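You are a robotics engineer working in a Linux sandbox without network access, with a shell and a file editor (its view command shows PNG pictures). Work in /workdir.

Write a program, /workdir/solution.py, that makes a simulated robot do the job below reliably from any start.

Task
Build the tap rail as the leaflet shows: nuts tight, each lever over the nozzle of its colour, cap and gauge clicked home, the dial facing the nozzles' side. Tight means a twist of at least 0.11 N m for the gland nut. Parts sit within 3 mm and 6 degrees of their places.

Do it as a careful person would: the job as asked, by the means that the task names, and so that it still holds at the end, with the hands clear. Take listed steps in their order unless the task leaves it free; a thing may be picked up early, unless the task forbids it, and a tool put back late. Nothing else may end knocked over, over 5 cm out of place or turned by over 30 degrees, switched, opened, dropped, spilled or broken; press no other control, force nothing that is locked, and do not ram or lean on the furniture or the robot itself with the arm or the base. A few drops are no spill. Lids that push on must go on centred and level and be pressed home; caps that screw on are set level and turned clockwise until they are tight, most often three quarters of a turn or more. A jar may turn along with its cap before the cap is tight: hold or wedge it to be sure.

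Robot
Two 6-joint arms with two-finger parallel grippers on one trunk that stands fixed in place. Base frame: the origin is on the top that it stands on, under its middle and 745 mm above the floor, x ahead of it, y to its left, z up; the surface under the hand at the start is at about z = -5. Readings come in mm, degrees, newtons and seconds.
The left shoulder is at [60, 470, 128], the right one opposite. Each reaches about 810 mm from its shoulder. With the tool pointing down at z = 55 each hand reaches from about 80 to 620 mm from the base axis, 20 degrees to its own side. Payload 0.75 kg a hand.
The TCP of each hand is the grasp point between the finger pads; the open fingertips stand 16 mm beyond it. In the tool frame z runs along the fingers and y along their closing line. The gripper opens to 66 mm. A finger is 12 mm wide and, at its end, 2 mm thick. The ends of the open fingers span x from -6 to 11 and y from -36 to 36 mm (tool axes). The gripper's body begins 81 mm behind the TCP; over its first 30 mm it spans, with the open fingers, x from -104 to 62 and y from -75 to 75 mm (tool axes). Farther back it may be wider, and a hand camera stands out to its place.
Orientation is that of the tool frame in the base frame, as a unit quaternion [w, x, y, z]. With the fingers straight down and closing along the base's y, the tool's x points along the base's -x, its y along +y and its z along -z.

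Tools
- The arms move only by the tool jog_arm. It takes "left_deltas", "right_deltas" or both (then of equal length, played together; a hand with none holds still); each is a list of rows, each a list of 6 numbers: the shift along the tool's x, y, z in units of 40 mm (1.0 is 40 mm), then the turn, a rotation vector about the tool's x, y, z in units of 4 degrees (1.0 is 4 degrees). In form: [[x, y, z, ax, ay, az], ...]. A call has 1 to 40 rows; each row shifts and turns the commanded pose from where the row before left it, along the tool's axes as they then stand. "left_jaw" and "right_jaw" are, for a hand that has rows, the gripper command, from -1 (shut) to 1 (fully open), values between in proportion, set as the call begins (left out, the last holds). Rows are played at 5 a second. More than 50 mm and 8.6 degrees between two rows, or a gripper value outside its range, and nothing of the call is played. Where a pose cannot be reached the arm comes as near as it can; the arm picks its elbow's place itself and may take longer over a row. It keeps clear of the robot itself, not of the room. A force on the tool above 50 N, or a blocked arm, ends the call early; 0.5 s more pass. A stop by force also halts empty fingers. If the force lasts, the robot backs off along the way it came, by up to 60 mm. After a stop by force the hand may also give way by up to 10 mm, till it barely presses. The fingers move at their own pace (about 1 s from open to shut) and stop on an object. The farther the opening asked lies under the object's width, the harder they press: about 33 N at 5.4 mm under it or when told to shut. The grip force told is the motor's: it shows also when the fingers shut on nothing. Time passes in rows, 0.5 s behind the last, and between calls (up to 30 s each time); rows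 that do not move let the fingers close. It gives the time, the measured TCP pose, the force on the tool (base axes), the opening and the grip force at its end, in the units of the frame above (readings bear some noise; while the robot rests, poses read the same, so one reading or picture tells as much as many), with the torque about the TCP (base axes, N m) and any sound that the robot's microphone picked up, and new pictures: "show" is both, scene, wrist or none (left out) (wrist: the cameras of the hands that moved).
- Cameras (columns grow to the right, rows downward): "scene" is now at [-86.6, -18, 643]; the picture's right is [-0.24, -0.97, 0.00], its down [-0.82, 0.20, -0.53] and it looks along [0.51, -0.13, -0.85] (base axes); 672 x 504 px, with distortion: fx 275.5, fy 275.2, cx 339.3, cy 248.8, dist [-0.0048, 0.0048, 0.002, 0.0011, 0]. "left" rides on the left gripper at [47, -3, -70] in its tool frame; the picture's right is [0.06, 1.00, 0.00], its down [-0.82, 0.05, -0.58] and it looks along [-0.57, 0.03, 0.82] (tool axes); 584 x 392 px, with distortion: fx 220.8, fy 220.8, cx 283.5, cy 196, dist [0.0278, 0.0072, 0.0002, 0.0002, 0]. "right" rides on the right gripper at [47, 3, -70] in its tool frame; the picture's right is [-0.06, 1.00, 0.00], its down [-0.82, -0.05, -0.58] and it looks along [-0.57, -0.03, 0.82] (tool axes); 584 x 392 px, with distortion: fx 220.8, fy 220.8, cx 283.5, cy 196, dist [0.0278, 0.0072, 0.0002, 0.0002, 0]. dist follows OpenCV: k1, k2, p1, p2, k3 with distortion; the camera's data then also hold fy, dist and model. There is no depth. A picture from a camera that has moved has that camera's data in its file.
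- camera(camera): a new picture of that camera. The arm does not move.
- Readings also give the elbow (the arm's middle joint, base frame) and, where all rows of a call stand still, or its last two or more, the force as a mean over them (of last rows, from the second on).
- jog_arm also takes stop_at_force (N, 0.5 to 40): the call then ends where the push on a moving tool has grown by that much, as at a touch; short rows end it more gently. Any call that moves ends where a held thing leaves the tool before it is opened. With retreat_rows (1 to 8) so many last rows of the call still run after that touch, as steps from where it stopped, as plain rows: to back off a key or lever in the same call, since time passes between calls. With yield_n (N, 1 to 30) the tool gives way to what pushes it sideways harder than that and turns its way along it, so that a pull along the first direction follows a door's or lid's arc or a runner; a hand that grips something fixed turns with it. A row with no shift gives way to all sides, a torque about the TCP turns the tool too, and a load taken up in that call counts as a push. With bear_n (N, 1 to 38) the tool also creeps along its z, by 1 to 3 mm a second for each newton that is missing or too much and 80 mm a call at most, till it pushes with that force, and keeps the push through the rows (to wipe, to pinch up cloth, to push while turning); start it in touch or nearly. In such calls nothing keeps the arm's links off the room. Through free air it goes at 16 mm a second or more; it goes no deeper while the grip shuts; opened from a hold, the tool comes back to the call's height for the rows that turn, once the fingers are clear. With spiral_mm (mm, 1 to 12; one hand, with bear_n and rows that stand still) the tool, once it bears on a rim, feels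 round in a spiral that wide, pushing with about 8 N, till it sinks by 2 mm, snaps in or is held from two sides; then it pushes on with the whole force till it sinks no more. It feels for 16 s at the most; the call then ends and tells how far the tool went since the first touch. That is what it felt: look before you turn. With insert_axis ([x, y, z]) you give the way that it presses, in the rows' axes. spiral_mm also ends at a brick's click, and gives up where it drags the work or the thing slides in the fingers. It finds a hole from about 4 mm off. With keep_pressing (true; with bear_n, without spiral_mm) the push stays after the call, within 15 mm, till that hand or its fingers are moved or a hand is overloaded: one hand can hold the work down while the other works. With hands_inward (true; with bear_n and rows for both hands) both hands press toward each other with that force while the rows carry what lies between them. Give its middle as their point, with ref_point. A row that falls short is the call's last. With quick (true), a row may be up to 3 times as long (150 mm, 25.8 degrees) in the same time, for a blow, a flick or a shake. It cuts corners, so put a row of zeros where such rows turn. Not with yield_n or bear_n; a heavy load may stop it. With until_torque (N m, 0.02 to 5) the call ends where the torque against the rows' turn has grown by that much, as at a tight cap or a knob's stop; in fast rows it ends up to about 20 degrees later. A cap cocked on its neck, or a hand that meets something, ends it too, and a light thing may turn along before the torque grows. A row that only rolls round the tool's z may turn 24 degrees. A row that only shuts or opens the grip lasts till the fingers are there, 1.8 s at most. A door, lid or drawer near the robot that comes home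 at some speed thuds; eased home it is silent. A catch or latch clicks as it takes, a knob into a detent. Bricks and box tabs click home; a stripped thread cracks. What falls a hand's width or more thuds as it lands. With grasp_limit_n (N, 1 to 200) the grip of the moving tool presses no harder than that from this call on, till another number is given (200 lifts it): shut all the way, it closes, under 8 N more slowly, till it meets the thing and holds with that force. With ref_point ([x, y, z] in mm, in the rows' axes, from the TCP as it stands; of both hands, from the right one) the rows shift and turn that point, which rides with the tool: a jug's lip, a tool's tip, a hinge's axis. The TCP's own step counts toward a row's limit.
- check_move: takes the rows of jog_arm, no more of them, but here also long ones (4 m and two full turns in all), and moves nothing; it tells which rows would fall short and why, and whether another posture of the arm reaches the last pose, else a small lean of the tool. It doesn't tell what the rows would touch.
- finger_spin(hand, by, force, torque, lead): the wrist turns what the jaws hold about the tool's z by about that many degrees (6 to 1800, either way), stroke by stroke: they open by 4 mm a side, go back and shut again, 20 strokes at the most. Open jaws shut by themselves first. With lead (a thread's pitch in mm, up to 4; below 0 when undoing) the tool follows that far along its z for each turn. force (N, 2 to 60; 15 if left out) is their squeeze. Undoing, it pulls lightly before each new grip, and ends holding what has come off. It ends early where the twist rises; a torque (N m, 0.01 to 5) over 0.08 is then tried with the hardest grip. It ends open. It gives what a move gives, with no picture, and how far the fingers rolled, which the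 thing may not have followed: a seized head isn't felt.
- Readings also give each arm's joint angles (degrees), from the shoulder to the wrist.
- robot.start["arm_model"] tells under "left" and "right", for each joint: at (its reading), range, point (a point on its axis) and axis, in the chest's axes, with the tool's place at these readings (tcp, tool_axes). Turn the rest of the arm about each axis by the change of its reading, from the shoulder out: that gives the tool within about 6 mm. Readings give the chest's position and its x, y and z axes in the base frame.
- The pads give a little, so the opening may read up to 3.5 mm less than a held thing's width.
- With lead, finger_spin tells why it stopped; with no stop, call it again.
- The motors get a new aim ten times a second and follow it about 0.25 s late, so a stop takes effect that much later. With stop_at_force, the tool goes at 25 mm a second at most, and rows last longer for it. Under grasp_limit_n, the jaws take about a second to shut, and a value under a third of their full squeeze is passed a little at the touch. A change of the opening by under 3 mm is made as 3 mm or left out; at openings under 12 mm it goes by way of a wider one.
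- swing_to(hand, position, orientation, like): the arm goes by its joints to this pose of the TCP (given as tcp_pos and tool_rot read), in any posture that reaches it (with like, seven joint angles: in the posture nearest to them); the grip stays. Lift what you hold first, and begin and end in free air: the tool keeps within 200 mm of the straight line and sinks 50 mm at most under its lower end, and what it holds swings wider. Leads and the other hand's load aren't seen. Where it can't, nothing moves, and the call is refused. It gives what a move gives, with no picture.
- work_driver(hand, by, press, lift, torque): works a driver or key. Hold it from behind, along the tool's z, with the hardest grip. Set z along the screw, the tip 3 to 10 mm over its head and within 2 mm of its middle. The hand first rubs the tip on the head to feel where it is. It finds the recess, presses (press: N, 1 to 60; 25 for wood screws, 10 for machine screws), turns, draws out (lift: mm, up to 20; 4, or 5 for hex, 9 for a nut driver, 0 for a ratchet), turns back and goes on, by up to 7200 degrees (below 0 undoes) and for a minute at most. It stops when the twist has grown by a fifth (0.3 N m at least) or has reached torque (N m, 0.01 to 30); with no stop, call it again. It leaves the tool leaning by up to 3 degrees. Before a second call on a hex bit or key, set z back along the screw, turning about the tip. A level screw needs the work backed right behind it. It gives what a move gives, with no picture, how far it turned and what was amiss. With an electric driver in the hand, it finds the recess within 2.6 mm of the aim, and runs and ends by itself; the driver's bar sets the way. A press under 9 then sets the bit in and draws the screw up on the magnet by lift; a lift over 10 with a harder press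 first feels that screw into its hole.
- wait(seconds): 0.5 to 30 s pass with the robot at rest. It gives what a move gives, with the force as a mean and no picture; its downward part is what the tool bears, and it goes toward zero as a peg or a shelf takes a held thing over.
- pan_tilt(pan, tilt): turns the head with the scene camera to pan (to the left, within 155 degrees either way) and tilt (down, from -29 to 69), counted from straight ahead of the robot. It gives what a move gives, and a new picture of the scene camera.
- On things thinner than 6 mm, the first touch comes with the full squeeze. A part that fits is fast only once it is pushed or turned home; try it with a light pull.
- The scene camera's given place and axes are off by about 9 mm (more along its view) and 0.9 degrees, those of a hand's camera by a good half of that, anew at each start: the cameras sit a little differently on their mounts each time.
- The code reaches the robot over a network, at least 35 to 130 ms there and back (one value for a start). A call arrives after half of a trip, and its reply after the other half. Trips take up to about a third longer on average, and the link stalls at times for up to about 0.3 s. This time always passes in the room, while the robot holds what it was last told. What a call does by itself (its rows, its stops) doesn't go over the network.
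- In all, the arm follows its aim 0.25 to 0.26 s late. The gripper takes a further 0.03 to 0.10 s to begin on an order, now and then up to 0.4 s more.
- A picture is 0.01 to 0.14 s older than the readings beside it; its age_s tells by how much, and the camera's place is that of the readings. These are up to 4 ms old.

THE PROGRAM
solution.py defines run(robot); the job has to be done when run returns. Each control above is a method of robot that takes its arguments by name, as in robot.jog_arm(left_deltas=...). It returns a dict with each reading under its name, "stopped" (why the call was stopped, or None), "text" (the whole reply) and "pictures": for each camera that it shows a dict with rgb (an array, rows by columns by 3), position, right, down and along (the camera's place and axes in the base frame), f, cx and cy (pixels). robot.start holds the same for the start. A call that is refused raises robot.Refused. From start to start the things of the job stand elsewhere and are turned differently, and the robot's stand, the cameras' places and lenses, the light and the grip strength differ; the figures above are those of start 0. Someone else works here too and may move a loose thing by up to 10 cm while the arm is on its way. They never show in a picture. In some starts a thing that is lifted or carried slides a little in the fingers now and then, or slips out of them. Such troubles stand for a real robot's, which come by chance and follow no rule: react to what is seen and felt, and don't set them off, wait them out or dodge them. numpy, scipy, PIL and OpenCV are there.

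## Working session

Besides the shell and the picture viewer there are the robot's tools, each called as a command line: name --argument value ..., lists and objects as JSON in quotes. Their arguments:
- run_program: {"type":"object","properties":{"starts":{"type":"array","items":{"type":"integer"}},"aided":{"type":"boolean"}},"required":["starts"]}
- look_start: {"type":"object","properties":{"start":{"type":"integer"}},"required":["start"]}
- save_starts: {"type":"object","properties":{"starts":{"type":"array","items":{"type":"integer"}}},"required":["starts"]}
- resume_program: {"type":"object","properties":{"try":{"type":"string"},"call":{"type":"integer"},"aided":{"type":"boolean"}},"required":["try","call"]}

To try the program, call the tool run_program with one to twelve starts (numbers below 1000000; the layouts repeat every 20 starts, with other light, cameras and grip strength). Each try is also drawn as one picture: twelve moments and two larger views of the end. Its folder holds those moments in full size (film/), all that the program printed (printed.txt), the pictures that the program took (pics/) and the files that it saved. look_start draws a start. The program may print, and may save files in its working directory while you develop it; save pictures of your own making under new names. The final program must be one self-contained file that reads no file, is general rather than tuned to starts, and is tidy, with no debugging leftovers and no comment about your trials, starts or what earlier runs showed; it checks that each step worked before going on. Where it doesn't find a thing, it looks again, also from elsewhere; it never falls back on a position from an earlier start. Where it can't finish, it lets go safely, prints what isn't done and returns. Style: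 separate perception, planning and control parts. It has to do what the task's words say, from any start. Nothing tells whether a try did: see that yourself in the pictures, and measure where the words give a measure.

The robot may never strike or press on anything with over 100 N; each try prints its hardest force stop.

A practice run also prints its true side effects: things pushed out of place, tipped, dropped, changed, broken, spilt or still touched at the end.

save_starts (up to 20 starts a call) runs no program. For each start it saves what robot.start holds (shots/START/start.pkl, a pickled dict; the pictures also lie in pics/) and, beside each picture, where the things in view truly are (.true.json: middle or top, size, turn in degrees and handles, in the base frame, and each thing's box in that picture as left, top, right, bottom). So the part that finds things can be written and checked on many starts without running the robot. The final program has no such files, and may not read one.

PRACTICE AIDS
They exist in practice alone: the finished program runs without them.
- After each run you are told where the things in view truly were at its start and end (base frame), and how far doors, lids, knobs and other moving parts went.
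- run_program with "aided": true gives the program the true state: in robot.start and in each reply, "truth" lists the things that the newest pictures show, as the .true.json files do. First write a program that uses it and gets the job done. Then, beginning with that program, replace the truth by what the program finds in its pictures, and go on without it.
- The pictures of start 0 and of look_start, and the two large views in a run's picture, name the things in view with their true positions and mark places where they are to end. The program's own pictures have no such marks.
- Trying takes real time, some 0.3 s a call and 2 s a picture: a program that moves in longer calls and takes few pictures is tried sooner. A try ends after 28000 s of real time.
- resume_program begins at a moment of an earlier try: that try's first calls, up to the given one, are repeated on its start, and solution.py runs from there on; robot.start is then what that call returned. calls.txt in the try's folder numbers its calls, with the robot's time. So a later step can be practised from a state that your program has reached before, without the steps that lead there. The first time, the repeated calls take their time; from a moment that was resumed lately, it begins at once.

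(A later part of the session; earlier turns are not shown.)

```bash
cd /workdir && cat src/85_hands.py dev/dbg.py dev/short.py dev/L
```

```text
class Handler:
    """Picks parts up, carries them, and sets, turns and presses them into place."""

    TIPS = FINGERTIP * Z
    HOPS = [(0, 0)] * 2 + [(radius * math.cos(angle), radius * math.sin(angle))
                           for radius, count in ((1.0, 6), (1.9, 8)) for angle in np.arange(count) * 2 * np.pi / count]

    def __init__(self, crew, lookout):
        self.crew, self.lookout, self.bench = crew, lookout, crew.bench

    def lose(self, part, how):
        self.bench.forget(part)
        raise Setback(f"the {part.kind.name} {how}")

    def sight_base(self, base, view, held=None):
        """Finds the rail or a board in a close view. Returns the map from the bench to the arm's reckoning."""
        shape = self.bench.assembly(base)
        found = fit(shape, [view], base.pose, spread([2, 2, 2, 0.4, 0.4, 0.5]), NEAR, held)
        if found.support < 0.55:
            found = max(found, find_near(shape, view, base.pose, 15, clutter=held), key=lambda other: other.support)
        dbg_fit("base", shape, view, found, base.pose)
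        if found.support < 0.4:
            raise Strayed("the rail or a board is no longer where it was")
        self.bench.move(base, found.pose)
        return found.pose @ inverse(base.pose)

    def anchor(self, view, part):
        """The view with its camera's pose corrected by what stands around a part."""
        if part.seat is None:
            return anchored(view, self.bench.obstacles(part))
        return view.seen_from(inverse(self.sight_base(part.seat.base, view)) @ view.pose)

    def locate(self, part, view):
        """Corrects a part's pose by a close view. Returns its pose as the arm that took the view reckons it."""
        true_view = self.anchor(view, part)
        known = self.bench.obstacles(part)
        found = refind(part, true_view, known) if part.seat is None else find_seated(part, [true_view], known)
        dbg_part("locate", part, true_view, found)
        if found.quality > (0.42 if part.seat is None else 0.6):
            part.pose = found.pose
        elif part.seat is None:
            self.lose(part, "is no longer where it was")
        return view.pose @ inverse(true_view.pose) @ part.pose

    def inspect(self, part, views=()):
        """Finds how a part sits in its seat, from more sides if the first view leaves a doubt."""
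        seen, found = [], None
        for view in itertools.islice(itertools.chain(views, self.lookout.close_views(part.middle + 15 * Z)), 3):
            seen.append(self.anchor(view, part))
            found = find_seated(part, seen, self.bench.obstacles(part))
            dbg_part("inspect", part, seen[-1], found)
            if found.quality > 0.4:
                part.pose = found.pose
            if found.quality > 0.62 and part.seat.holds(part):
                break
        dbg("sits", part.kind.name, part.seat.error(part))
        if found is not None and found.quality <= 0.4:
            self.lose(part, "is not in its seat")

    def reach(self, part, move):
        """Brings the open fingers around a part, looking on the way in."""
        arm, tool = self.crew.arms[move.side], part.pose @ move.tool
        view = self.crew.look_from(arm, tool @ shift(0, 0, -STANDOFF), move.opening)
        for last_look in False, True:
            before, seen = part.pose, self.locate(part, view)
            if angle_between(before[:3, 2], part.pose[:3, 2]) > 9:
                raise Setback(f"the {part.kind.name} lies otherwise than it seemed")
            spin = turn(Z, -rotation_vector(inverse(before) @ part.pose)[2] * part.kind.round)
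            grip = spin @ inverse(before) @ tool
            tool = part.pose @ grip
            if not last_look:
                view = arm.view(arm.slide(seen @ grip @ shift(0, 0, -26), rest=1, show="wrist"))
        for back in 13, 5, 0:
            arm.correct(self.TIPS, height=True)
            arm.slide(seen @ grip @ shift(0, 0, -back), 10)
        arm.steer(self.TIPS, 1.0)
        dbg_arm("reached", arm)
        return arm, seen

    def grasp(self, part, move):
        arm, seen = self.reach(part, move)
        arm.grip(0)
        if not -5 < arm.opening - move.hold.width < 3:
            dbg_arm("gripped", arm)
            self.withdraw(arm, move.opening)
            if part.seat is None:
                self.bench.forget(part)
            raise Setback(f"the {part.kind.name} didn't come between the fingers as planned")
        part.hold, part.grasp, arm.load = move.hold, squared_up(inverse(arm.tool) @ seen, move.hold), part
        return arm, seen

    @staticmethod
    def withdraw(arm, opening, **options):
        """Opens the fingers and draws them back the way they came."""
        arm.relax()
        if arm.load is not None:
            arm.load.pose, arm.load = arm.tool @ arm.load.grasp, None
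        arm.grip(min(opening, FULL_OPENING))
        return arm.slide(arm.linkage.tool(arm.goal) @ shift(0, 0, -STANDOFF), rest=1, **options)

    def check_grip(self, arm):
        if arm.opening < 3:
            part, arm.load = arm.load, None
            part.pose = part.kind.standing(part.pose, np.r_[apply(arm.tool, self.TIPS)[:2], self.bench.table])
            self.lose(part, "slipped out of the fingers")

    def check_load(self, arm, view):
        """Finds how the part now sits in the fingers."""
        self.check_grip(arm)
        part, view = arm.load, view.seen_from(arm.calibration.mount)
        found = find_in_hand(part, view)
        dbg_part("in hand", part, view, found)
        if found.quality < 0.3:
            raise Setback(f"the {part.kind.name} has shifted in the fingers")
        part.grasp, part.pose = found.pose, arm.tool @ found.pose

    def pick(self, part, move):
        arm, _ = self.grasp(part, move)
        part.seat, part.fast = None, False
        self.check_load(arm, arm.view(arm.slide(shift(0, 0, LIFT) @ arm.linkage.tool(arm.goal), rest=1, show="wrist")))
        return arm

    @staticmethod
    def lower(arm, target, rim=0.0, play=np.inf):
        """Lowers the load onto a pose, centring it over the rim. Tells how far over the pose it was stopped."""
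        grasp, stalls, waits = arm.load.grasp, 0, 0
        wanted, off = (arm.linkage.tool(arm.goal) @ grasp - target)[2, 3], (arm.tool @ grasp - target)[:3, 3]
        while off[2] > 1.2 and wanted > -15 and stalls < 4 and not (stalls and arm.force[2] > 14 - 3 * stalls):
            wait = rim - 1 < off[2] < rim + 4 and np.linalg.norm(off[:2]) > 0.5 * play and waits < 4 and not stalls
            wanted -= 0 if wait else 5 if 8 < off[2] < rim - 4 else 3
            arm.correct(grasp[:3, 3])
            arm.slide(shift(0, 0, wanted) @ target @ inverse(grasp), 8)
            before, off = off, (arm.tool @ grasp - target)[:3, 3]
            waits, stalls = waits + wait, (stalls + 1) * (before[2] - off[2] < 0.8 and not wait)
            dbg_step(arm, target, wanted)
        return off[2]

    def put(self, arm, target):
        """Sets the load down on the table or a board."""
        part = arm.load
        view = self.crew.look_from(arm, shift(0, 0, LIFT) @ target @ inverse(part.grasp))
        self.check_grip(arm)
        with contextlib.suppress(Setback):
            self.check_load(arm, view)
        if not self.crew.planner(part).manages(arm.side, part, target, 10):
            target = part.kind.standing(part.pose, np.r_[part.middle[:2], apply(target, part.shape.points)[:, 2].min()])
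        reckoned = view.pose @ inverse(self.anchor(view, part).pose) @ target
        arm.slide(shift(0, 0, 8) @ reckoned @ inverse(part.grasp))
        self.lower(arm, shift(0, 0, -1) @ reckoned)
        reply = self.withdraw(arm, part.hold.width + 10, show="wrist")
        part.pose = target
        self.locate(part, arm.view(reply))

    def take_aim(self, arm, seat, yaw, view):
        """The seat's pose as the arm reckons it, from a view of the load over it."""
        part = arm.load
        self.check_load(arm, view)
        target = self.sight_base(seat.base, view, Shape().add(part.shape, part.pose)) @ seat.pose(yaw)
        if not self.crew.planner(part).manages(arm.side, part, seat.pose(yaw), seat.rim - seat.home):
            raise Setback(f"the {part.kind.name} can't go in as it is held")
        return target

    def insert(self, arm, seat, yaw):
        """Lowers the load into a seat, trying all round it where it is stopped. Returns the seat's reckoned pose."""
        part, depth = arm.load, seat.rim - seat.home
        view = self.crew.look_from(arm, shift(0, 0, depth + HOVER) @ seat.pose(yaw) @ inverse(part.grasp))
        target, height = self.take_aim(arm, seat, yaw, view), depth + 2
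        for attempt, hop in enumerate(self.HOPS):
            aside, look = shift(*np.multiply(hop, seat.play), 0), attempt in (0, 1, 4, 8, 12)
            reply = arm.slide(shift(0, 0, height + 6) @ aside @ target @ inverse(part.grasp), 10,
                              rest=look, show="wrist" if look else "none")
            if look:
                target = self.take_aim(arm, seat, yaw, arm.view(reply))
            height = self.lower(arm, aside @ target, min(height + 1, depth), seat.play)
            dbg("hop", attempt, height)
            if height < min(2.5 + attempt, 5):
                part.seat, part.adjustments = seat, 0
                return target
        raise Setback(f"the {part.kind.name} doesn't go into its seat")

    @staticmethod
    def square(arm, target):
        """Turns the load in its seat till it heads like the target or one of its twins."""
        arm.relax()
        centre = pose((arm.tool @ arm.load.grasp)[:3, 3])
        for _ in range(4):
            turns = [difference(target, arm.tool @ arm.load.grasp @ twin)[3:] for twin in arm.load.kind.twins]
            angle = min(turns, key=np.linalg.norm)[2]
            if abs(angle) < 0.4:
                break
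            tool = inverse(centre) @ arm.linkage.tool(arm.goal)
            tools = [centre @ turn(Z, share * angle) @ tool for share in np.linspace(0, 1, 16)[1:]]
            arm.follow(arm.linkage.joints(np.array(tools)), 20)

    def leave(self, arm):
        """Lets go of the load in its seat and looks how it sits."""
        part = arm.load
        self.inspect(part, [arm.view(self.withdraw(arm, part.hold.width + 10, show="wrist"))])

    def align(self, part, click=False):
        """Takes hold of a seated part, turns it to head as it should, and pushes it home if it is to click."""
        planner, holds = self.crew.planner(part), [hold for hold in part.kind.holds if not hold.rough]
        target = part.pose @ pose(matrix=rotation(part.pose[2, :3] * -part.seat.error(part)[5]))
        move = planner.move(part.pose, [target], holds, most_roll=140)
        part.adjustments += 1
        if move is None:
            raise Setback(f"the {part.kind.name} can't be turned")
        arm, seen = self.grasp(part, move)
        target = seen @ inverse(part.pose) @ part.seat.pose()
        self.check_load(arm, arm.view())
        self.square(arm, target)
        if click:
            self.bear_down(arm, part)
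        self.leave(arm)

    def bear_down(self, arm, part):
        """Pushes straight down on a part, harder and harder, till it clicks."""
        clicks = self.crew.link.clicks
        for force in range(4, 49, 4):
            arm.correct(self.TIPS)
            arm.follow([arm.goal], 6, push=np.r_[-force * Z, 0, 0, 0])
            dbg_arm(f"press {force}", arm)
            part.fast |= self.crew.link.clicks > clicks
            if part.fast or np.linalg.norm(arm.force) > 41:
                break

    def press(self, part):
        """Presses on a seated part's top with the shut fingers."""
        top = (0, 0, part.shape.points[:, 2].max())
        move = self.crew.planner(part).move(part.pose, [part.pose], [Hold(top, None, 0, (-3,))], most_roll=30)
        part.adjustments += 1
        if move is None:
            raise Setback(f"the {part.kind.name} can't be pressed")
        arm, _ = self.reach(part, move._replace(opening=0))
        arm.slide(shift(0, 0, -3) @ arm.linkage.tool(arm.goal), 4)
        self.bear_down(arm, part)
        arm.follow([arm.goal], 15)
        arm.slide(shift(0, 0, 12) @ arm.linkage.tool(arm.goal))
        self.inspect(part, [arm.view(self.withdraw(arm, 16, show="wrist"))])

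    def wrench(self, nut, grip):
        """The arm that can roll its hand farthest about a seated nut, and its first and last roll."""
        options = []
        for arm in self.crew.arms.values():
            space = Space(arm.linkage, self.crew.obstacles(arm, nut), 50)
            joints, high = (arm.linkage.joints(shift(0, 0, z) @ nut.seat.pose() @ grip) for z in (-4, 45))
            margin = min(arm.linkage.margin(np.r_[each[:5], 0]) for each in (joints, high))
            free = {roll: space.gap(np.r_[joints[:5], roll]) > 5 for roll in range(-160, 161, 10)}
            for is_free, run in itertools.groupby(free, free.get):
                first, *_, last = 2 * list(run)
                if is_free and margin > -2 and last - first >= 60:
                    options.append((last - first + 6 * min(margin, 40), arm.side, first, last))
        if not options:
            raise Hopeless("no hand can turn the gland nut")
        _, side, first, last = max(options)
        return self.crew.arms[side], first, last

    def screw_down(self, nut):
        """Turns a nut clockwise, stroke by stroke, till the wrist feels it tight."""
        grip = pose((0, 0, 13), DOWN)
        arm, first, last = self.wrench(nut, grip)

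        def posture(place):
            return np.r_[arm.linkage.joints(level(place, place[2, 3] - nut.sunk) @ grip)[:5], first]

        view = self.crew.look_from(arm, shift(0, 0, 45) @ arm.linkage.tool(posture(nut.seat.pose())), 50)
        seen = self.sight_base(self.bench.rail, view) @ nut.seat.pose()
        arm.slide(shift(0, 0, 22) @ arm.linkage.tool(posture(seen)))
        arm.correct(self.TIPS, height=True)
        for count in range(math.ceil(1800 / (last - first))):
            arm.follow([posture(seen)], 110 if count else arm.STEADY)
            arm.steer(self.TIPS, 1.2)
            arm.grip(0)
            if abs(arm.opening - NUT.holds[0].width) > 5:
                break
            nut.fast = self.stroke(arm, nut, last)
            arm.grip(50)
            if nut.fast:
                break
        self.inspect(nut, [arm.view(self.withdraw(arm, 50, show="wrist"))])
        if not nut.fast:
            raise Setback("the gland nut doesn't get tight")
        nut.pose = level(nut.seat.pose(), self.bench.table + NUT_DOWN)

    @staticmethod
    def stroke(arm, nut, last):
        """Rolls the hand on to the last roll, or till the nut is tight; tells whether it is."""
        first, free = arm.goal[5], (nut.seat.home - nut.sunk - NUT_DOWN - 0.3) / THREAD_PITCH * 360
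        for roll, pace in (min(first + free, last), 60), (last, 20):
            if roll > arm.goal[5] and arm.follow([np.r_[arm.goal[:5], roll]], pace, until_torque=0.12)["stopped"]:
                break
        dbg_arm("stroke", arm)
        while arm.twist < TIGHT and arm.goal[5] < (last + 6 if arm.twist > 0.12 else last - 1):
            arm.follow([arm.goal + [0, 0, 0, 0, 0, 2]])
            dbg_arm("more", arm)
        nut.sunk += (arm.joints[5] - first) / 360 * THREAD_PITCH
        tight = arm.twist >= TIGHT
        if tight:
            arm.relax()
        return tight

    def put_away(self, arm):
        """Sets the load down wherever the arm can, so that it can be taken up afresh."""
        part, planner = arm.load, self.crew.planner(arm.load)
        if apply(arm.tool @ part.grasp, part.shape.points)[:, 2].min() < self.bench.table + 90:
            arm.slide(shift(0, 0, 35) @ arm.linkage.tool(arm.goal))
        for stages, holder in planner.stages(part.middle):
            target = None if holder else planner.best_target(arm.side, part, stages, LIFT)
            if target is not None:
                return self.put(arm, target)
        spot = min(planner.free_spots(part.middle), key=lambda spot: distance(spot, arm.linkage.shoulder))
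        return self.put(arm, part.kind.standing(arm.tool @ part.grasp, spot))

    def free_hand(self, arm):
        """Gets a hand empty and out of any tight spot."""
        if arm.load is None:
            if arm is self.crew.busy and self.crew.space(arm, arm.opening).gap(arm.joints) < 12:
                self.withdraw(arm, arm.opening + 6)
        elif arm.load.seat is not None:
            self.leave(arm)
        else:
            arm.grip(0)
            self.check_grip(arm)
            self.put_away(arm)


import pickle, time, os, traceback
np.set_printoptions(suppress=True,linewidth=200,precision=1)
class LogBot:
    def __init__(s,robot):
        s._r=robot; s.start=robot.start; s.Refused=robot.Refused; s.n=0; s.last=robot.start; s.truth=robot.start.get('truth',[]); s.pics={}; s.notes=[]; s.t0=time.time()
    def __getattr__(s,name):
        if name.startswith('__'): raise AttributeError(name)
        f=getattr(s._r,name)
        def g(**k):
            s.n+=1; r=f(**k); s.last=r
            if r.get('pictures'): s.truth=r.get('truth',[]); watch(s.truth)
            if time.time()-s.t0>LIMIT: dbg('TIMEOUT'); s.t0+=1e5; raise SystemExit
            x=[l for l in r['text'].split('\n') if l.strip() and not l.startswith(('t:','left_','right_','chest','head','truth','left joints','right joints'))]
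            if x and name!='camera': dbg('  !',name,' | '.join(x)[:300])
            return r
        return g
def dump(o,path):
    named={id(v):k for k,v in globals().items() if (isinstance(v,type) and v.__module__ in(Shape.__module__,Fit.__module__)) or type(v).__name__ in('Shape','Kind')}
    named.update({id(v):f'LEVERS[{i}]' for i,v in enumerate(LEVERS)}); named[id(BOT)]='BOT'
    class P(pickle.Pickler):
        def persistent_id(s,x): return named.get(id(x))
    with open(path,'wb') as f: P(f,4).dump(o)
def load(path):
    class U(pickle.Unpickler):
        def persistent_load(s,k): return eval(k)
    return U(open(path,'rb')).load()
def fmt(x):
    if isinstance(x,(float,np.floating)): return f'{x:.2f}'
    if isinstance(x,np.ndarray) and x.ndim==1: return '['+' '.join(f'{v:.1f}' for v in x)+']'
    if isinstance(x,(list,tuple)): return '('+' '.join(map(fmt,x))+')'
    return str(x)
BOT=None
def dbg(*a):
    if BOT:
        with open('log.txt','a') as f: f.write(str(BOT.n)+' '+' '.join(map(fmt,a))+'\n')
import builtins
def print(*a,**k):
    dbg(*a)
    if not BOT or str(a[0]).startswith(('Not done','The tap')): builtins.print(*a,**k)
def keep(view):
    k=id(view.rgb)
    if k not in BOT.pics: BOT.pics[k]=(view.rgb,dict(rgb=cv2.imencode('.webp',view.rgb,[cv2.IMWRITE_WEBP_QUALITY,101])[1],f=view.focal[0],fy=view.focal[1],cx=view.centre[0],cy=view.centre[1],dist=view.distortion,covered=np.packbits(view.covered),cl=view.closing_line,hg=view.half_gap))
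    return k,view.pose
def truth_near(p,name):
    ts=[t for t in BOT.truth if name.split()[0] in t['name']]
    if not ts: return ''
    t=min(ts,key=lambda t:distance(t['centre'],p)); return f"T{fmt(np.array(t['centre'])-p)} yaw{t['yaw']:.0f} tilt{t['tilt']}"
def dbg_part(label,part,view,found):
    old=part.grasp if label=='in hand' else part.pose
    BOT.notes.append((BOT.n,label,part.shape,keep(view),found.pose,old,copy.copy(part)))
    w=found.pose if label!='in hand' else [a for a in JOB.crew.arms.values() if a.load is part][0].tool@found.pose
    dbg(label,part.kind.name,'q',found.quality,round(found.merit),difference(found.pose,old) if label!='found' else found.pose[:3,3],f'yaw{heading(w[:3,0]):.0f} tilt{angle_between(w[:3,2],Z):.0f}',truth_near(apply(w,part.kind.middle),part.kind.name))
def dbg_fit(label,shape,view,found,old):
    BOT.notes.append((BOT.n,label,shape,keep(view),found.pose,old,None)); d=difference(found.pose,old)
    if found.support<.7 or np.abs(d).max()>2: dbg(label,'s',found.support,round(found.length),d)
def dbg_arm(label,arm):
    dbg(label,'err',difference(arm.tool,arm.linkage.tool(arm.goal)),'F',arm.force,'T',arm.twist,'w',arm.opening,'roll',round(arm.joints[5]))
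def dbg_step(arm,target,wanted):
    dbg('   low',f'{wanted:.0f}',difference(arm.tool@arm.load.grasp,target)[:3],f'Fz {arm.force[2]:.0f}')
def dbg_move(part,m):
    t=lambda T:round(angle_between((T@m.tool)[:3,2],-Z))
    dbg('MOVE',part.kind.name,part.middle,m.side,'hold',m.hold.point,'tilts',t(part.pose),t(m.target),'open',m.opening,'to',m.target[:3,3],'seat' if m.seat else 'table','cost',m.cost,f'cpu {time.process_time():.0f}')
def dbg_setback():
    dbg('SETBACK',' < '.join(f'{f.name}' for f in traceback.extract_tb(__import__('sys').exc_info()[2])[::-1]))
def flush():
    if BOT.notes: dump((BOT.notes,{k:v[1] for k,v in BOT.pics.items()}),f'notes{BOT.n:04d}.pkl'); BOT.notes=[]; BOT.pics={}
def dbg_checkpoint(job,label,checking):
    if checking: return
    for a in job.crew.arms.values():
        if a.last_view is not None: a.last_view=copy.copy(a.last_view); a.last_view.edge_maps={}; a.last_view.image=a.last_view.rgb=None
    flush(); dump((BOT.n,job),f'ck{BOT.n}.pkl'); dbg('=====',label,f'real {time.time()-BOT.t0:.0f} cpu {time.process_time():.0f} sim {BOT.last.get("t")}')
    if STOP and STOP in label: raise SystemExit
def verdict():
    r=BOT.pan_tilt(pan=0,tilt=60); T=r.get('truth') or []
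    rail=[t for t in T if t['name']=='tap rail']
    if not rail: return
    R=pose(rail[0]['centre'][:2]+[rail[0]['foot_top_z'][0]],rotation(Z*rail[0]['yaw']))
    for t in T:
        if 'rail' not in t['name']: print('END',t['name'],fmt(apply(inverse(R),t['centre'])),'yaw',wrap(t['yaw']-rail[0]['yaw']),'tilt',t['tilt'])
RESUME=None; STOP=None; LIMIT=1500; SEEN=[]; JLOG=[]
def watch(T):
    held=[a.load.kind.name.split()[0] for a in JOB.crew.arms.values() if a.load is not None]
    for t in T:
        same=[s for s in SEEN if s['name']==t['name']]; s=min(same,key=lambda s:distance(s['centre'],t['centre']),default=None)
        if s is None or distance(s['centre'],t['centre'])>12 and len(same)<{'tape':3,'glan':3}.get(t['name'][:4],1+('board' in t['name'])): SEEN.append(dict(t)); continue
        if any(h in t['name'] for h in held) or s.get('held'):
            mine=any(a.load is not None and distance(apply(a.tool@a.load.grasp,a.load.kind.middle),t['centre'])<25 for a in JOB.crew.arms.values())
            if mine: s=next((q for q in same if q.get('held')),min(same,key=lambda s:distance(s['centre'][:2],t['centre'][:2])))
            if mine or s.get('held'): s.update(t,held=mine); continue
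        if distance(s['centre'],t['centre'])>1.8 or (abs(wrap(s['yaw']-t['yaw']))>1.5 and 'nut' not in t['name']) or abs(s['tilt']-t['tilt'])>2:
            dbg('CHANGED',t['name'],np.array(s['centre']),s['yaw'],s['tilt'],'->',np.array(t['centre']),t['yaw'],t['tilt']); s.update(t)
_play=Arm._play
def _play2(s,rows,*a,**k):
    r=_play(s,rows,*a,**k); JLOG.append(np.r_[BOT.n,s.linkage.sign,len(rows),s.aim,s.read,s.way,s.joints-s.goal,s.trim,s.force,s.push[2]]); return r
Arm._play=_play2
real_run=run
class Job(Job):
    def __init__(s,robot):
        global JOB; JOB=s; super().__init__(robot)
def run(robot):
    global BOT,JOB
    BOT=LogBot(robot)
    try:
        if RESUME:
            BOT.n,JOB=load(RESUME); JOB.crew.link.reading=robot.start; JOB.build(); JOB.finish()
        else: real_run(BOT)
    except SystemExit: pass
    finally:
        flush(); np.save('jlog.npy',np.array(JLOG)); verdict(); dbg('total',f'real {time.time()-BOT.t0:.0f} cpu {time.process_time():.0f}')
import sys,re
L=open(sys.argv[1]).read().split('\n'); out=[]; cur=''; end=[]
for l in L:
    w=l.split(' ')
    if len(w)<2: continue
    if w[1]=='=====': out.append(cur); cur=f'{w[0]} {w[2][:5]}:'
    elif w[1]=='MOVE': m=re.search(r'(left|right).*tilts (\d+) (\d+).*(seat|table) cost (\d+)',l); cur+=f' {m[1][0]}{m[2]}/{m[3]}{m[4][0]}'
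    elif w[1]=='hop': cur+=' h'+w[3][:-1]
    elif w[1]=='sits': v=re.search(r'\[(.*)\]',l)[1].split(); cur+=f' (z{v[2]} y{v[5]})'
    elif w[1]=='press': last=l
    elif 'heard' in l: cur+=' '+l.split('heard: ')[1][:30].upper()
    elif w[1]=='END':
        m=re.search(r'END (\w+).*\[(.*)\] yaw (\S+) tilt (\S+)',l); x,y,z=map(float,m[2].split()); k=m[1]; yaw=float(m[3]); t=float(m[4])
        if k=='taper': yaw=(yaw+90)%180-90
        if k in('red','yellow','blue') and t>90: yaw=yaw%360-180; t=180-t
        Z={'taper':56.5,'gland':53,'blanking':43,'pressure':67}.get(k,78)
        ok=abs(z-Z)<(1.6 if k not in('pressure','blanking') else 1.1) and abs(y+(18 if Z==78 else 0))<3 and t<6 and (k in('gland','blanking') or abs(yaw)<(6 if Z!=78 else 3))
        end.append(f'{k[:2]}{"" if k in("gland","blanking") else int(yaw)}' if ok else f'BAD[{k} {x} {y} {z} y{yaw} t{t}]')
    elif w[1] in('locate','inspect','in','found'):
        q=float(re.search(r' q (\S+)',l)[1])
        if q<.55: cur+=f' {w[1][:3]}@{w[0]}q{q}'
    elif w[1]=='base':
        if float(w[3])<.5: cur+=f' base@{w[0]}s{w[3]}'
    elif w[1]=='more': cur+=' T'+re.search(r' T (\S+)',l)[1] if float(re.search(r' T (\S+)',l)[1])>.26 else ''
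    elif w[1]=='SETBACK': cur+=f' <{" ".join(w[2:9:2])}>'
    elif w[1]=='total': end.append(l)
    elif w[1]=='calibrated': cur+=f' cal{w[3]}'
    elif w[1]=='board': cur+=' '+' '.join(w[7:])
    elif w[1] in('','identify','reached','stroke','colours','gripped') and ('!' not in l or 'torque grew' in l): pass
    else: cur+='\n   '+l[:190]
print('\n'.join(out+[cur,' '.join(end)]))
#!/bin/sh
# L run [egrep -v pattern]: short log
for d in /workdir/runs/$(printf %03d $1)_start${2:-*}; do echo "## $(basename $d)"; tail -3 $d/printed.txt | grep -v "^The tap" | cut -c1-200; python3 /workdir/dev/short.py $d/log.txt; done
```

```bash
cd /workdir/dev && ./L 25 | grep -v CHANGED | cut -c1-260
```

```text
## 025_start1
 cal8 5 of 6 leaflet 0.71 cal8 6 of 6 leaflet 0.51 fou@45q0.51
51 plug: l0/0s
73 plug: l5/5s
107 plug: l15/15s
129 nut: l0/0s
191 nut: l5/5s
258 nut: l15/15s
320 red:
347 yello:
   424 yellow lever over its nozzle: the yellow lever is not in its seat <lose inspect leave align>
   460 yellow lever over its nozzle: the yellow lever is not in its seat <lose inspect leave bring>
   461 yellow lever over its nozzle: the taper plug can't be turned <align advance do>
   539 yellow lever over its nozzle: the yellow lever is not in its seat <lose inspect leave bring>
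   574 yellow lever over its nozzle: the yellow lever is not in its seat <lose inspect leave bring>
   613 yellow lever over its nozzle: the yellow lever is not in its seat <lose inspect leave bring>
   670 yellow lever over its nozzle: the yellow lever is not in its seat <lose inspect leave bring>
   696 yellow lever over its nozzle: the yellow lever is no longer where it was <lose locate put bring>
   731 yellow lever over its nozzle: the yellow lever is not in its seat <lose inspect leave bring>
   770 yellow lever over its nozzle: the yellow lever is not in its seat <lose inspect leave bring>
770 blue:
   814 blue lever over its nozzle: the blue lever is not in its seat <lose inspect leave bring>
   873 blue lever over its nozzle: the blue lever is not in its seat <lose inspect leave bring>
   907 blue lever over its nozzle: the blue lever is not in its seat <lose inspect leave bring>
   914 TIMEOUT
ta1 BAD[red -66.6 -19.1 81.0 y0.0 t14.0] BAD[yellow -31.5 -249.9 7.0 y143.0 t0.0] ta-3 BAD[blue 81.6 -117.6 7.0 y-176.0 t0.0] gl gl gl BAD[blanking -211.1 217.8 10.0 y48.0 t0.0] BAD[pressure 188.4 -340.1 21.0 y150.0 t90.0] 915 total real -98498 cpu 204
## 025_start22
 cal8 6 of 6 leaflet 0.80 cal8 7 of 7 leaflet 0.67
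52 plug: l0/0s
   59   ! jog_arm stopped in row 7 (left hand): the held thing left the tool; the commanded pose is now the measured one
   59 plug of the red tap: the left arm was stopped: stopped in row 7 (left hand): the held thing left the tool; the commanded pose is now the measured one <_play _play2 follow slide>
   60 plug of the red tap: the taper plug slipped out of the fingers <lose check_grip free_hand advance> l0/0s
91 plug: l0/0s
128 plug: l41/45s
   131   ! jog_arm left hand out of reach, approached as far as the arm can: row 1 (row 1: the arm would meet the robot's body; short by 4.0 mm and 1.0 degrees)
   131 plug of the blue tap: the left arm was stopped: out of reach <_play _play2 follow slide> l36/50s
   138   ! jog_arm left hand out of reach, approached as far as the arm can: row 2 (row 2: the arm would meet the robot's body; short by 4.0 mm and 0.0 degrees)
   138 plug of the blue tap: the left arm was stopped: out of reach <_play _play2 follow slide> l36/50s
191 nut: l16/5s
248 nut: l15/10s
310 nut: l0/0s
375 red:
415 yello:
439 blue:
475 blank: l0/0s
   477 blanking cap, clicked home: the blanking cap is no longer where it was <lose locate reach grasp>
526 press: r15/75s
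   571 The tap rail is built.
ta0 re0 ta0 ye0 ta0 bl0 gl gl gl bl pr0 572 total real 941 cpu 116
## 025_start3
 cal8 7 of 7 leaflet 0.44 fou@23q0.54 cal8 6 of 6 leaflet 0.65 fou@46q0.51
53 plug: l0/0s
86 plug: l0/0s
107 plug: l47/40s
128 nut: l0/0s
186 nut: l0/0s
   187 nut of the yellow tap, tight: the gland nut is no longer where it was <lose locate reach grasp>
257 nut: l5/5s
327 red:
376 yello:
   418 yellow lever over its nozzle: the yellow lever is not in its seat <lose inspect leave align>
   419 yellow lever over its nozzle: the taper plug can't be turned <align advance do>
   454 yellow lever over its nozzle: the yellow lever is not in its seat <lose inspect leave bring>
   462 yellow lever over its nozzle: the yellow lever lies otherwise than it seemed <reach grasp pick bring>
515 blue:
   523 blue lever over its nozzle: the taper plug has shifted in the fingers <check_load align advance do>
   544 blue lever over its nozzle: the blue lever lies otherwise than it seemed <reach grasp pick bring>
   603 blue lever over its nozzle: the blue lever is not in its seat <lose inspect leave bring>
   604 blue lever over its nozzle: the taper plug can't be turned <align advance do>
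   677 blue lever over its nozzle: the blue lever is not in its seat <lose inspect leave bring>
   765 blue lever over its nozzle: the blue lever is not in its seat <lose inspect leave bring>
   815 blue lever over its nozzle: the blue lever is not in its seat <lose inspect leave bring>
   871 blue lever over its nozzle: the blue lever is not in its seat <lose inspect leave bring>
937 blank: l25/70s
   938 TIMEOUT
ta0 re-2 ta-1 BAD[yellow -0.3 -18.4 81.0 y-1.0 t7.0] ta-2 bl0 gl gl gl BAD[blanking -325.5 67.9 11.0 y138.0 t90.0] BAD[pressure 63.8 -231.7 16.0 y-153.0 t83.0] 939 total real -98498 cpu 188
## 025_start4
Not done: plug of the blue tap; nut of the blue tap, tight; blue lever over its nozzle
 cal8 6 of 6 leaflet 0.75 cal8 6 of 7 leaflet 0.52
55 plug: l0/0s
89 plug: l0/0s
149 plug: l46/40s
   151   ! jog_arm left hand out of reach, approached as far as the arm can: row 2 (row 2: the arm would meet the robot's body; short by 10.0 mm and 0.0 degrees)
   151 plug of the blue tap: the left arm was stopped: out of reach <_play _play2 follow slide> l46/40s
   153   ! jog_arm left hand out of reach, approached as far as the arm can: row 2 (row 2: the arm would meet the robot's body; short by 10.0 mm and 0.0 degrees)
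   153 plug of the blue tap: the left arm was stopped: out of reach <_play _play2 follow slide> l36/50s
   155   ! jog_arm left hand out of reach, approached as far as the arm can: row 4 (row 4: the arm would meet the robot's body; short by 10.0 mm and 0.0 degrees)
   155 plug of the blue tap: the left arm was stopped: out of reach <_play _play2 follow slide> l46/40s
   160   ! jog_arm left hand out of reach, approached as far as the arm can: row 2 (row 2: the arm would meet the robot's body; short by 9.0 mm and 0.0 degrees)
   160 plug of the blue tap: the left arm was stopped: out of reach <_play _play2 follow slide> l46/40s
   162   ! jog_arm left hand out of reach, approached as far as the arm can: row 2 (row 2: the arm would meet the robot's body; short by 8.0 mm and 0.0 degrees)
   162 plug of the blue tap: the left arm was stopped: out of reach <_play _play2 follow slide> l41/45s
   164   ! jog_arm left hand out of reach, approached as far as the arm can: row 3 (row 3: the arm would meet the robot's body; short by 12.0 mm and 0.0 degrees)
   164 plug of the blue tap: the left arm was stopped: out of reach <_play _play2 follow slide> l46/40s
   166   ! jog_arm left hand out of reach, approached as far as the arm can: row 2 (row 2: the arm would meet the robot's body; short by 9.0 mm and 0.0 degrees)
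   166 plug of the blue tap: the left arm was stopped: out of reach <_play _play2 follow slide> l46/40s
   168   ! jog_arm left hand out of reach, approached as far as the arm can: row 2 (row 2: the arm would meet the robot's body; short by 10.0 mm and 0.0 degrees)
   168 plug of the blue tap: the left arm was stopped: out of reach <_play _play2 follow slide> l46/40s
   170   ! jog_arm left hand out of reach, approached as far as the arm can: row 2 (row 2: the arm would meet the robot's body; short by 10.0 mm and 0.0 degrees)
   170 plug of the blue tap: the left arm was stopped: out of reach <_play _play2 follow slide> l46/40s
   172   ! jog_arm left hand out of reach, approached as far as the arm can: row 2 (row 2: the arm would meet the robot's body; short by 10.0 mm and 0.0 degrees)
   172 plug of the blue tap: the left arm was stopped: out of reach <_play _play2 follow slide>
172 nut: l14/10s
228 nut: l0/0s
300 red:
341 yello:
362 blank: l2/0s
399 press: r46/45s
   464   ! jog_arm left hand out of reach, approached as far as the arm can: row 1 (row 1: the arm would meet the robot's body; short by 4.0 mm and 0.0 degrees)
   464 plug of the blue tap: the left arm was stopped: out of reach <_play _play2 follow slide> l46/40s
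   466   ! jog_arm left hand out of reach, approached as far as the arm can: row 2 (row 2: the arm would meet the robot's body; short by 8.0 mm and 0.0 degrees)
   466 plug of the blue tap: the left arm was stopped: out of reach <_play _play2 follow slide> l36/50s
   468   ! jog_arm left hand out of reach, approached as far as the arm can: row 4 (row 4: the arm would meet the robot's body; short by 10.0 mm and 0.0 degrees)
   468 plug of the blue tap: the left arm was stopped: out of reach <_play _play2 follow slide> l36/50s
   473   ! jog_arm left hand out of reach, approached as far as the arm can: row 4 (row 4: the arm would meet the robot's body; short by 9.0 mm and 0.0 degrees)
   473 plug of the blue tap: the left arm was stopped: out of reach <_play _play2 follow slide> l46/40s
   478   ! jog_arm left hand out of reach, approached as far as the arm can: row 2 (row 2: the arm would meet the robot's body; short by 10.0 mm and 0.0 degrees)
   478 plug of the blue tap: the left arm was stopped: out of reach <_play _play2 follow slide> l46/40s
   480   ! jog_arm left hand out of reach, approached as far as the arm can: row 2 (row 2: the arm would meet the robot's body; short by 9.0 mm and 0.0 degrees)
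   480 plug of the blue tap: the left arm was stopped: out of reach <_play _play2 follow slide> l46/40s
   482   ! jog_arm left hand out of reach, approached as far as the arm can: row 2 (row 2: the arm would meet the robot's body; short by 10.0 mm and 0.0 degrees)
   482 plug of the blue tap: the left arm was stopped: out of reach <_play _play2 follow slide> l46/40s
   484   ! jog_arm left hand out of reach, approached as far as the arm can: row 2 (row 2: the arm would meet the robot's body; short by 10.0 mm and 0.0 degrees)
   484 plug of the blue tap: the left arm was stopped: out of reach <_play _play2 follow slide> l46/40s
   486   ! jog_arm left hand out of reach, approached as far as the arm can: row 2 (row 2: the arm would meet the robot's body; short by 9.0 mm and 0.0 degrees)
   486 plug of the blue tap: the left arm was stopped: out of reach <_play _play2 follow slide> l46/40s
   488   ! jog_arm left hand out of reach, approached as far as the arm can: row 2 (row 2: the arm would meet the robot's body; short by 10.0 mm and 0.0 degrees)
   488 plug of the blue tap: the left arm was stopped: out of reach <_play _play2 follow slide>
   505 Not done: plug of the blue tap; nut of the blue tap, tight; blue lever over its nozzle
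ta0 re0 ye0 BAD[taper -1.2 266.1 10.0 y55.0 t87.0] BAD[blue -113.9 -220.1 17.0 y-92.0 t0.0] BAD[gland 193.8 285.7 14.0 y-69.0 t28.0] gl gl bl pr-1 506 total real 786 cpu 117
```

```bash
cd /workdir/runs/025_start1 && grep -v "CHANGED [tg][al][pa][en]" log.txt | awk '$1>=318 && $1<=462' | cut -c1-200
```

```text
320 inspect gland nut q 0.82 117 [-0.1 -0.3 -3.9 -1.0 0.4 -2.2] yaw-22 tilt1 T[4.6 0.3 2.3] yaw-114 tilt0
320 sits gland nut [0.2 -0.3 -2.0 -0.7 -0.7 -1.4]
320 ===== red lever over its nozzle real 602 cpu 89 sim 717.6
321 inspect taper plug q 0.80 68 [0.0 -0.2 -0.1 0.3 -1.0 2.9] yaw-18 tilt1 T[4.8 0.2 2.9] yaw157 tilt0
321 sits taper plug [0.2 -0.2 -0.1 -0.2 -0.6 2.5]
321 MOVE red lever [464.4 -434.3 15.1] right hold (0 0 7) tilts 3 0 open 35.90 to [205.3 -29.1 68.7] seat cost 0.07 cpu 89
322 locate red lever q 0.94 183 [0.6 -2.9 -1.5 0.6 0.6 -0.7] yaw-90 tilt2 T[3.4 1.2 3.3] yaw-90 tilt0
323 locate red lever q 0.90 225 [-0.9 -0.2 0.6 -0.0 2.5 -0.4] yaw-91 tilt3 T[4.0 1.2 1.9] yaw-90 tilt0
327 reached err [0.8 0.2 -0.6 -0.1 1.5 -0.0] F [-0.9 0.5 2.0] T 0.01 w 36.00 roll 7
329 CHANGED red tap lever [466.0 -436.0 17.0] -90.00 0 -> [466.0 -437.0 80.0] -90.00 1
329 in hand red lever q 0.81 172 [0.3 -0.2 -0.1 -0.2 -0.0 0.2] yaw-91 tilt3 T[4.3 0.6 0.7] yaw-90 tilt1
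330 CHANGED red tap lever [466.0 -437.0 80.0] -90.00 1 -> [207.0 -48.0 112.0] -17.00 6
330 in hand red lever q 0.57 88 [-0.6 0.2 0.8 0.1 -2.5 0.3] yaw-17 tilt3 T[5.3 -1.1 2.4] yaw-17 tilt6
331 in hand red lever q 0.56 88 [-0.1 -0.0 0.0 0.0 -0.4 -0.0] yaw-17 tilt1 T[5.2 -0.7 1.7] yaw-16 tilt4
332    low 16 [0.3 -0.3 25.2] Fz -2
333    low 13 [-0.5 0.3 21.5] Fz 2
334    low 10 [-0.6 0.2 18.9] Fz 2
335    low 7 [0.4 0.4 16.4] Fz 2
336    low 4 [0.2 -0.3 9.9] Fz 0
337    low 1 [0.4 0.2 9.8] Fz 4
338    low -2 [0.3 0.2 7.0] Fz 2
339    low -5 [0.1 0.3 3.3] Fz 3
340    low -8 [0.3 0.3 1.3] Fz 2
341    low -11 [0.3 0.7 0.5] Fz 12
341 hop 0 0.55
347 inspect red lever q 0.74 97 [-0.0 -0.8 -7.3 4.1 -1.7 -0.4] yaw-20 tilt6 T[4.1 0.1 5.7] yaw-20 tilt14
347 sits red lever [1.1 -0.1 1.5 5.8 -0.1 -0.1]
347 ===== yellow lever over its nozzle real 637 cpu 90 sim 758.6
348 inspect taper plug q 0.85 73 [0.0 -0.9 0.2 -0.5 -0.6 0.2] yaw-21 tilt1 T[5.2 -0.0 3.0] yaw-23 tilt0
348 sits taper plug [0.3 -0.4 -0.2 0.3 -1.0 -0.9]
348 MOVE yellow lever [215.0 -254.5 7.5] right hold (0 -18 7) tilts 50 40 open 66.00 to [123.6 -121.6 10.7] table cost 9.94 cpu 91
349 locate yellow lever q 0.69 133 [3.7 -0.7 -0.4 0.3 0.4 -0.7] yaw-97 tilt90 T[1.8 -0.2 2.0] yaw-97 tilt90
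350 locate yellow lever q 0.72 169 [-4.0 0.2 -1.2 0.0 0.6 -0.1] yaw-104 tilt89 T[5.8 -0.4 3.1] yaw-97 tilt90
353 reached err [0.3 0.3 0.8 -0.2 1.9 -0.0] F [1.4 0.2 1.8] T 0.10 w 66.00 roll -151
355 CHANGED yellow tap lever [221.0 -253.0 9.0] -97.00 90 -> [223.0 -253.0 69.0] -93.00 90
355 in hand yellow lever q 0.75 194 [-1.4 -0.1 2.8 0.2 -2.7 -0.5] yaw-127 tilt87 T[6.8 -1.1 2.6] yaw-93 tilt90
356 CHANGED yellow tap lever [223.0 -253.0 69.0] -93.00 90 -> [119.0 -109.0 76.0] 31.00 176
356 in hand yellow lever q 0.77 166 [0.5 0.0 -1.5 0.2 10.3 0.0] yaw31 tilt169 T[4.5 -2.2 3.2] yaw31 tilt176
358    low 6 [0.0 0.6 11.8] Fz 2
359    low 3 [0.7 0.6 9.8] Fz 2
360    low -0 [1.1 -0.3 5.7] Fz 3
361    low -3 [-0.7 -0.5 1.5] Fz 3
362    low -6 [-0.1 0.4 1.3] Fz 10
363    low -9 [0.5 1.3 1.2] Fz 16
366 CHANGED yellow tap lever [119.0 -109.0 76.0] 31.00 176 -> [124.0 -103.0 7.0] 35.00 180
366 locate yellow lever q 0.86 183 [5.6 5.1 -0.5 0.1 -0.1 5.5] yaw36 tilt180 T[5.3 -1.2 3.7] yaw35 tilt180
366 MOVE yellow lever [120.1 -103.8 3.3] right hold (0 0 7) tilts 0 0 open 35.90 to [267.1 -52.5 82.7] seat cost 1.54 cpu 92
368 locate yellow lever q 0.94 190 [0.7 -0.7 -0.4 -0.2 0.1 -0.3] yaw35 tilt180 T[4.5 -0.5 4.2] yaw35 tilt180
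369 locate yellow lever q 0.92 212 [-0.4 -0.3 0.5 -0.1 -0.3 0.1] yaw35 tilt180 T[4.9 -0.2 3.8] yaw35 tilt180
372 reached err [-0.1 -0.4 0.7 0.7 0.2 0.1] F [0.5 1.7 2.4] T 0.07 w 36.00 roll 133
374 CHANGED yellow tap lever [124.0 -103.0 7.0] 35.00 180 -> [122.0 -102.0 68.0] 35.00 180
374 in hand yellow lever q 0.69 138 [0.0 0.2 0.5 -0.0 1.1 0.2] yaw35 tilt179 T[5.1 -1.8 2.2] yaw35 tilt180
375 CHANGED yellow tap lever [122.0 -102.0 68.0] 35.00 180 -> [267.0 -70.0 114.0] 160.00 175
375 in hand yellow lever q 0.64 115 [-0.4 -0.1 0.2 0.0 -2.7 0.1] yaw-20 tilt4 T[4.4 -0.6 2.8] yaw160 tilt175
376 in hand yellow lever q 0.70 135 [0.2 0.0 -0.1 -0.0 0.8 0.1] yaw-21 tilt0 T[5.0 -0.8 1.7] yaw160 tilt178
377    low 16 [0.0 1.4 28.1] Fz 2
378    low 13 [-1.0 -0.5 24.3] Fz 1
379    low 10 [-0.1 -0.1 21.4] Fz 3
380    low 7 [0.7 1.3 16.4] Fz 2
381    low 4 [0.3 0.2 13.0] Fz 2
382    low 1 [-0.0 0.3 11.2] Fz 3
383    low -2 [0.1 0.5 11.1] Fz 11
383 hop 0 11.07
384 in hand yellow lever q 0.69 131 [-0.1 0.0 0.1 -0.1 -0.3 -0.1] yaw-22 tilt1 T[5.4 -1.3 1.9] yaw159 tilt177
385    low 14 [1.8 1.6 27.1] Fz 2
386    low 11 [-0.1 -1.1 20.7] Fz 2
387    low 8 [-0.8 -0.6 17.0] Fz 2
388    low 5 [-0.6 0.2 13.3] Fz 2
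389    low 5 [-0.0 -0.1 13.2] Fz 2
390    low 2 [-0.1 0.1 11.6] Fz 2
391    low -1 [-0.1 0.1 8.7] Fz 2
392    low -4 [-0.1 -0.1 6.1] Fz 3
393    low -7 [-0.6 -0.7 1.7] Fz 3
394    low -10 [-0.1 -0.2 0.4] Fz 4
394 hop 1 0.39
398 inspect yellow lever q 0.97 152 [-0.4 0.5 -8.8 3.5 -1.2 -3.7] yaw-23 tilt5 T[4.3 -0.4 3.2] yaw157 tilt175
398 sits yellow lever [-0.6 0.4 0.7 5.1 0.3 -3.0]
399 locate yellow lever q 0.88 136 [-0.1 0.1 0.4 0.1 -0.0 -0.0] yaw-23 tilt5 T[4.7 -0.7 2.8] yaw157 tilt175
400 locate yellow lever q 0.84 153 [-0.0 -0.1 -0.3 -0.6 0.4 -0.2] yaw-23 tilt5 T[4.6 -0.6 2.9] yaw157 tilt175
403 reached err [0.6 -0.4 1.3 0.6 0.3 -0.0] F [1.3 1.6 2.8] T 0.01 w 35.90 roll -4
405 in hand yellow lever q 0.78 162 [0.4 0.3 0.0 -0.1 1.5 -0.1] yaw-23 tilt3 T[5.3 -0.7 2.2] yaw157 tilt175
410 inspect yellow lever q 0.82 129 [1.3 0.4 -6.0 0.2 -3.7 -2.4] yaw-22 tilt5 T[4.4 -0.4 5.6] yaw157 tilt169
410 sits yellow lever [-0.8 0.3 2.3 4.9 -1.9 -1.8]
411 locate yellow lever q 0.88 148 [-0.1 0.2 0.4 0.9 1.1 -0.2] yaw-22 tilt5 T[4.9 -0.9 5.3] yaw157 tilt169
412 locate yellow lever q 0.78 149 [0.3 0.8 0.1 0.1 0.2 -0.0] yaw-22 tilt5 T[4.3 -1.7 5.2] yaw157 tilt169
415 reached err [0.2 0.4 1.0 0.0 0.1 0.3] F [-0.1 1.0 2.4] T -0.03 w 36.00 roll -4
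417 in hand yellow lever q 0.69 134 [1.1 0.8 -3.0 -0.1 -1.5 0.2] yaw-22 tilt7 T[5.4 -0.9 2.3] yaw157 tilt169
422 inspect yellow lever q 0.11 -46 [2.4 -0.0 -13.1 -2.1 -0.7 4.6] yaw-15 tilt6 T[94.0 -159.3 -67.5] yaw-52 tilt0
423 inspect yellow lever q -0.02 -168 [2.2 0.4 -12.8 -1.9 0.9 2.3] yaw-17 tilt5 T[95.2 -159.6 -67.9] yaw-52 tilt0
424 inspect yellow lever q -0.04 -294 [2.7 0.3 -13.2 -2.0 0.0 1.1] yaw-18 tilt5 T[95.4 -159.7 -67.4] yaw-52 tilt0
424 sits yellow lever [-2.1 -0.4 13.7 7.3 0.4 0.7]
424 yellow lever over its nozzle: the yellow lever is not in its seat
424 SETBACK lose < inspect < leave < align < settle < advance < do
425 inspect taper plug q 0.84 85 [-0.4 0.6 0.1 -1.4 -1.0 175.8] yaw155 tilt1 T[5.2 1.1 2.8] yaw-23 tilt0
425 sits taper plug [-0.3 -0.0 -0.1 0.7 0.3 -5.1]
431 identify [377.7 -226.8 -3.3] ((tap 0.51 97) (gla 0.15 -55) (yel 0.87 318) (bla 0.17 -46) (pre 0.13 -119))
431 found yellow lever q 0.87 318 [366.8 -217.6 -3.9] yaw-52 tilt1 T[4.3 -0.3 3.9] yaw-52 tilt0
431 MOVE yellow lever [354.6 -227.2 3.1] right hold (0 0 7) tilts 5 5 open 35.90 to [267.1 -52.8 68.7] seat cost 1.51 cpu 101
432 locate yellow lever q 0.97 191 [-0.5 0.3 0.7 0.1 0.2 -0.3] yaw-52 tilt0 T[4.8 -0.7 3.2] yaw-52 tilt0
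433 locate yellow lever q 0.92 209 [-2.7 2.6 1.9 0.2 0.3 0.4] yaw-51 tilt0 T[7.5 -3.1 1.2] yaw-52 tilt0
436 reached err [0.6 0.3 0.1 0.1 1.0 -0.4] F [1.1 1.1 2.1] T 0.05 w 36.00 roll 0
438 CHANGED yellow tap lever [357.0 -229.0 7.0] -52.00 0 -> [356.0 -230.0 68.0] -53.00 0
438 in hand yellow lever q 0.79 163 [0.4 0.1 0.6 -0.2 1.4 0.5] yaw-53 tilt1 T[4.7 -0.9 2.7] yaw-53 tilt0
439 CHANGED yellow tap lever [356.0 -230.0 68.0] -53.00 0 -> [266.0 -72.0 118.0] -24.00 2
439 in hand yellow lever q 0.69 132 [0.2 0.1 -0.4 -0.0 1.3 -0.1] yaw-24 tilt0 T[5.0 -1.3 2.5] yaw-24 tilt2
440 in hand yellow lever q 0.68 129 [0.1 0.0 -0.0 -0.1 0.2 -0.0] yaw-25 tilt1 T[5.0 -0.7 2.6] yaw-24 tilt4
441    low 16 [-0.4 -0.2 30.0] Fz 0
442    low 13 [-0.2 0.5 27.3] Fz 0
443    low 10 [-0.2 0.0 22.6] Fz 2
444    low 7 [0.2 0.1 18.5] Fz 2
445    low 4 [0.3 0.3 16.3] Fz 4
446    low 1 [0.3 0.4 13.1] Fz 3
447    low 1 [0.3 0.4 13.1] Fz 2
448    low 1 [-0.3 -0.8 11.0] Fz 1
449    low 1 [-0.2 -0.5 9.6] Fz 2
450    low -2 [-0.2 -0.2 7.3] Fz 2
451    low -5 [-0.7 -0.9 4.7] Fz -0
452    low -8 [-0.0 0.8 2.4] Fz 2
453    low -11 [0.2 0.5 1.0] Fz 5
453 hop 0 1.00
458 inspect yellow lever q 0.04 -61 [-1.4 1.6 -14.6 2.7 -1.0 6.6] yaw-13 tilt5 T[41.6 -137.7 -65.7] yaw40 tilt90
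459 inspect yellow lever q -0.04 -169 [-1.6 1.2 -15.4 3.5 -0.7 -11.0] yaw-31 tilt6 T[47.0 -139.0 -64.8] yaw40 tilt90
460 inspect yellow lever q -0.06 -299 [-1.5 1.1 -15.1 3.0 -1.3 6.5] yaw-13 tilt6 T[41.8 -136.7 -65.2] yaw40 tilt90
460 sits yellow lever [1.9 -0.3 15.4 2.5 0.0 0.7]
460 yellow lever over its nozzle: the yellow lever is not in its seat
460 SETBACK lose < inspect < leave < bring < advance < do
461 inspect taper plug q 0.80 71 [0.0 -0.1 -0.0 -0.1 -2.5 178.4] yaw-27 tilt1 T[5.2 -0.3 2.9] yaw-25 tilt0
461 sits taper plug [-0.2 -0.1 -0.1 0.8 0.2 -6.7]
461 yellow lever over its nozzle: the taper plug can't be turned
461 SETBACK align < advance < do
462 inspect taper plug q 0.81 70 [-0.3 -0.1 -0.0 0.2 0.4 2.9] yaw-24 tilt1 T[5.6 -0.1 2.9] yaw-25 tilt0
462 sits taper plug [-0.5 -0.3 -0.1 0.8 0.6 -3.8]
```

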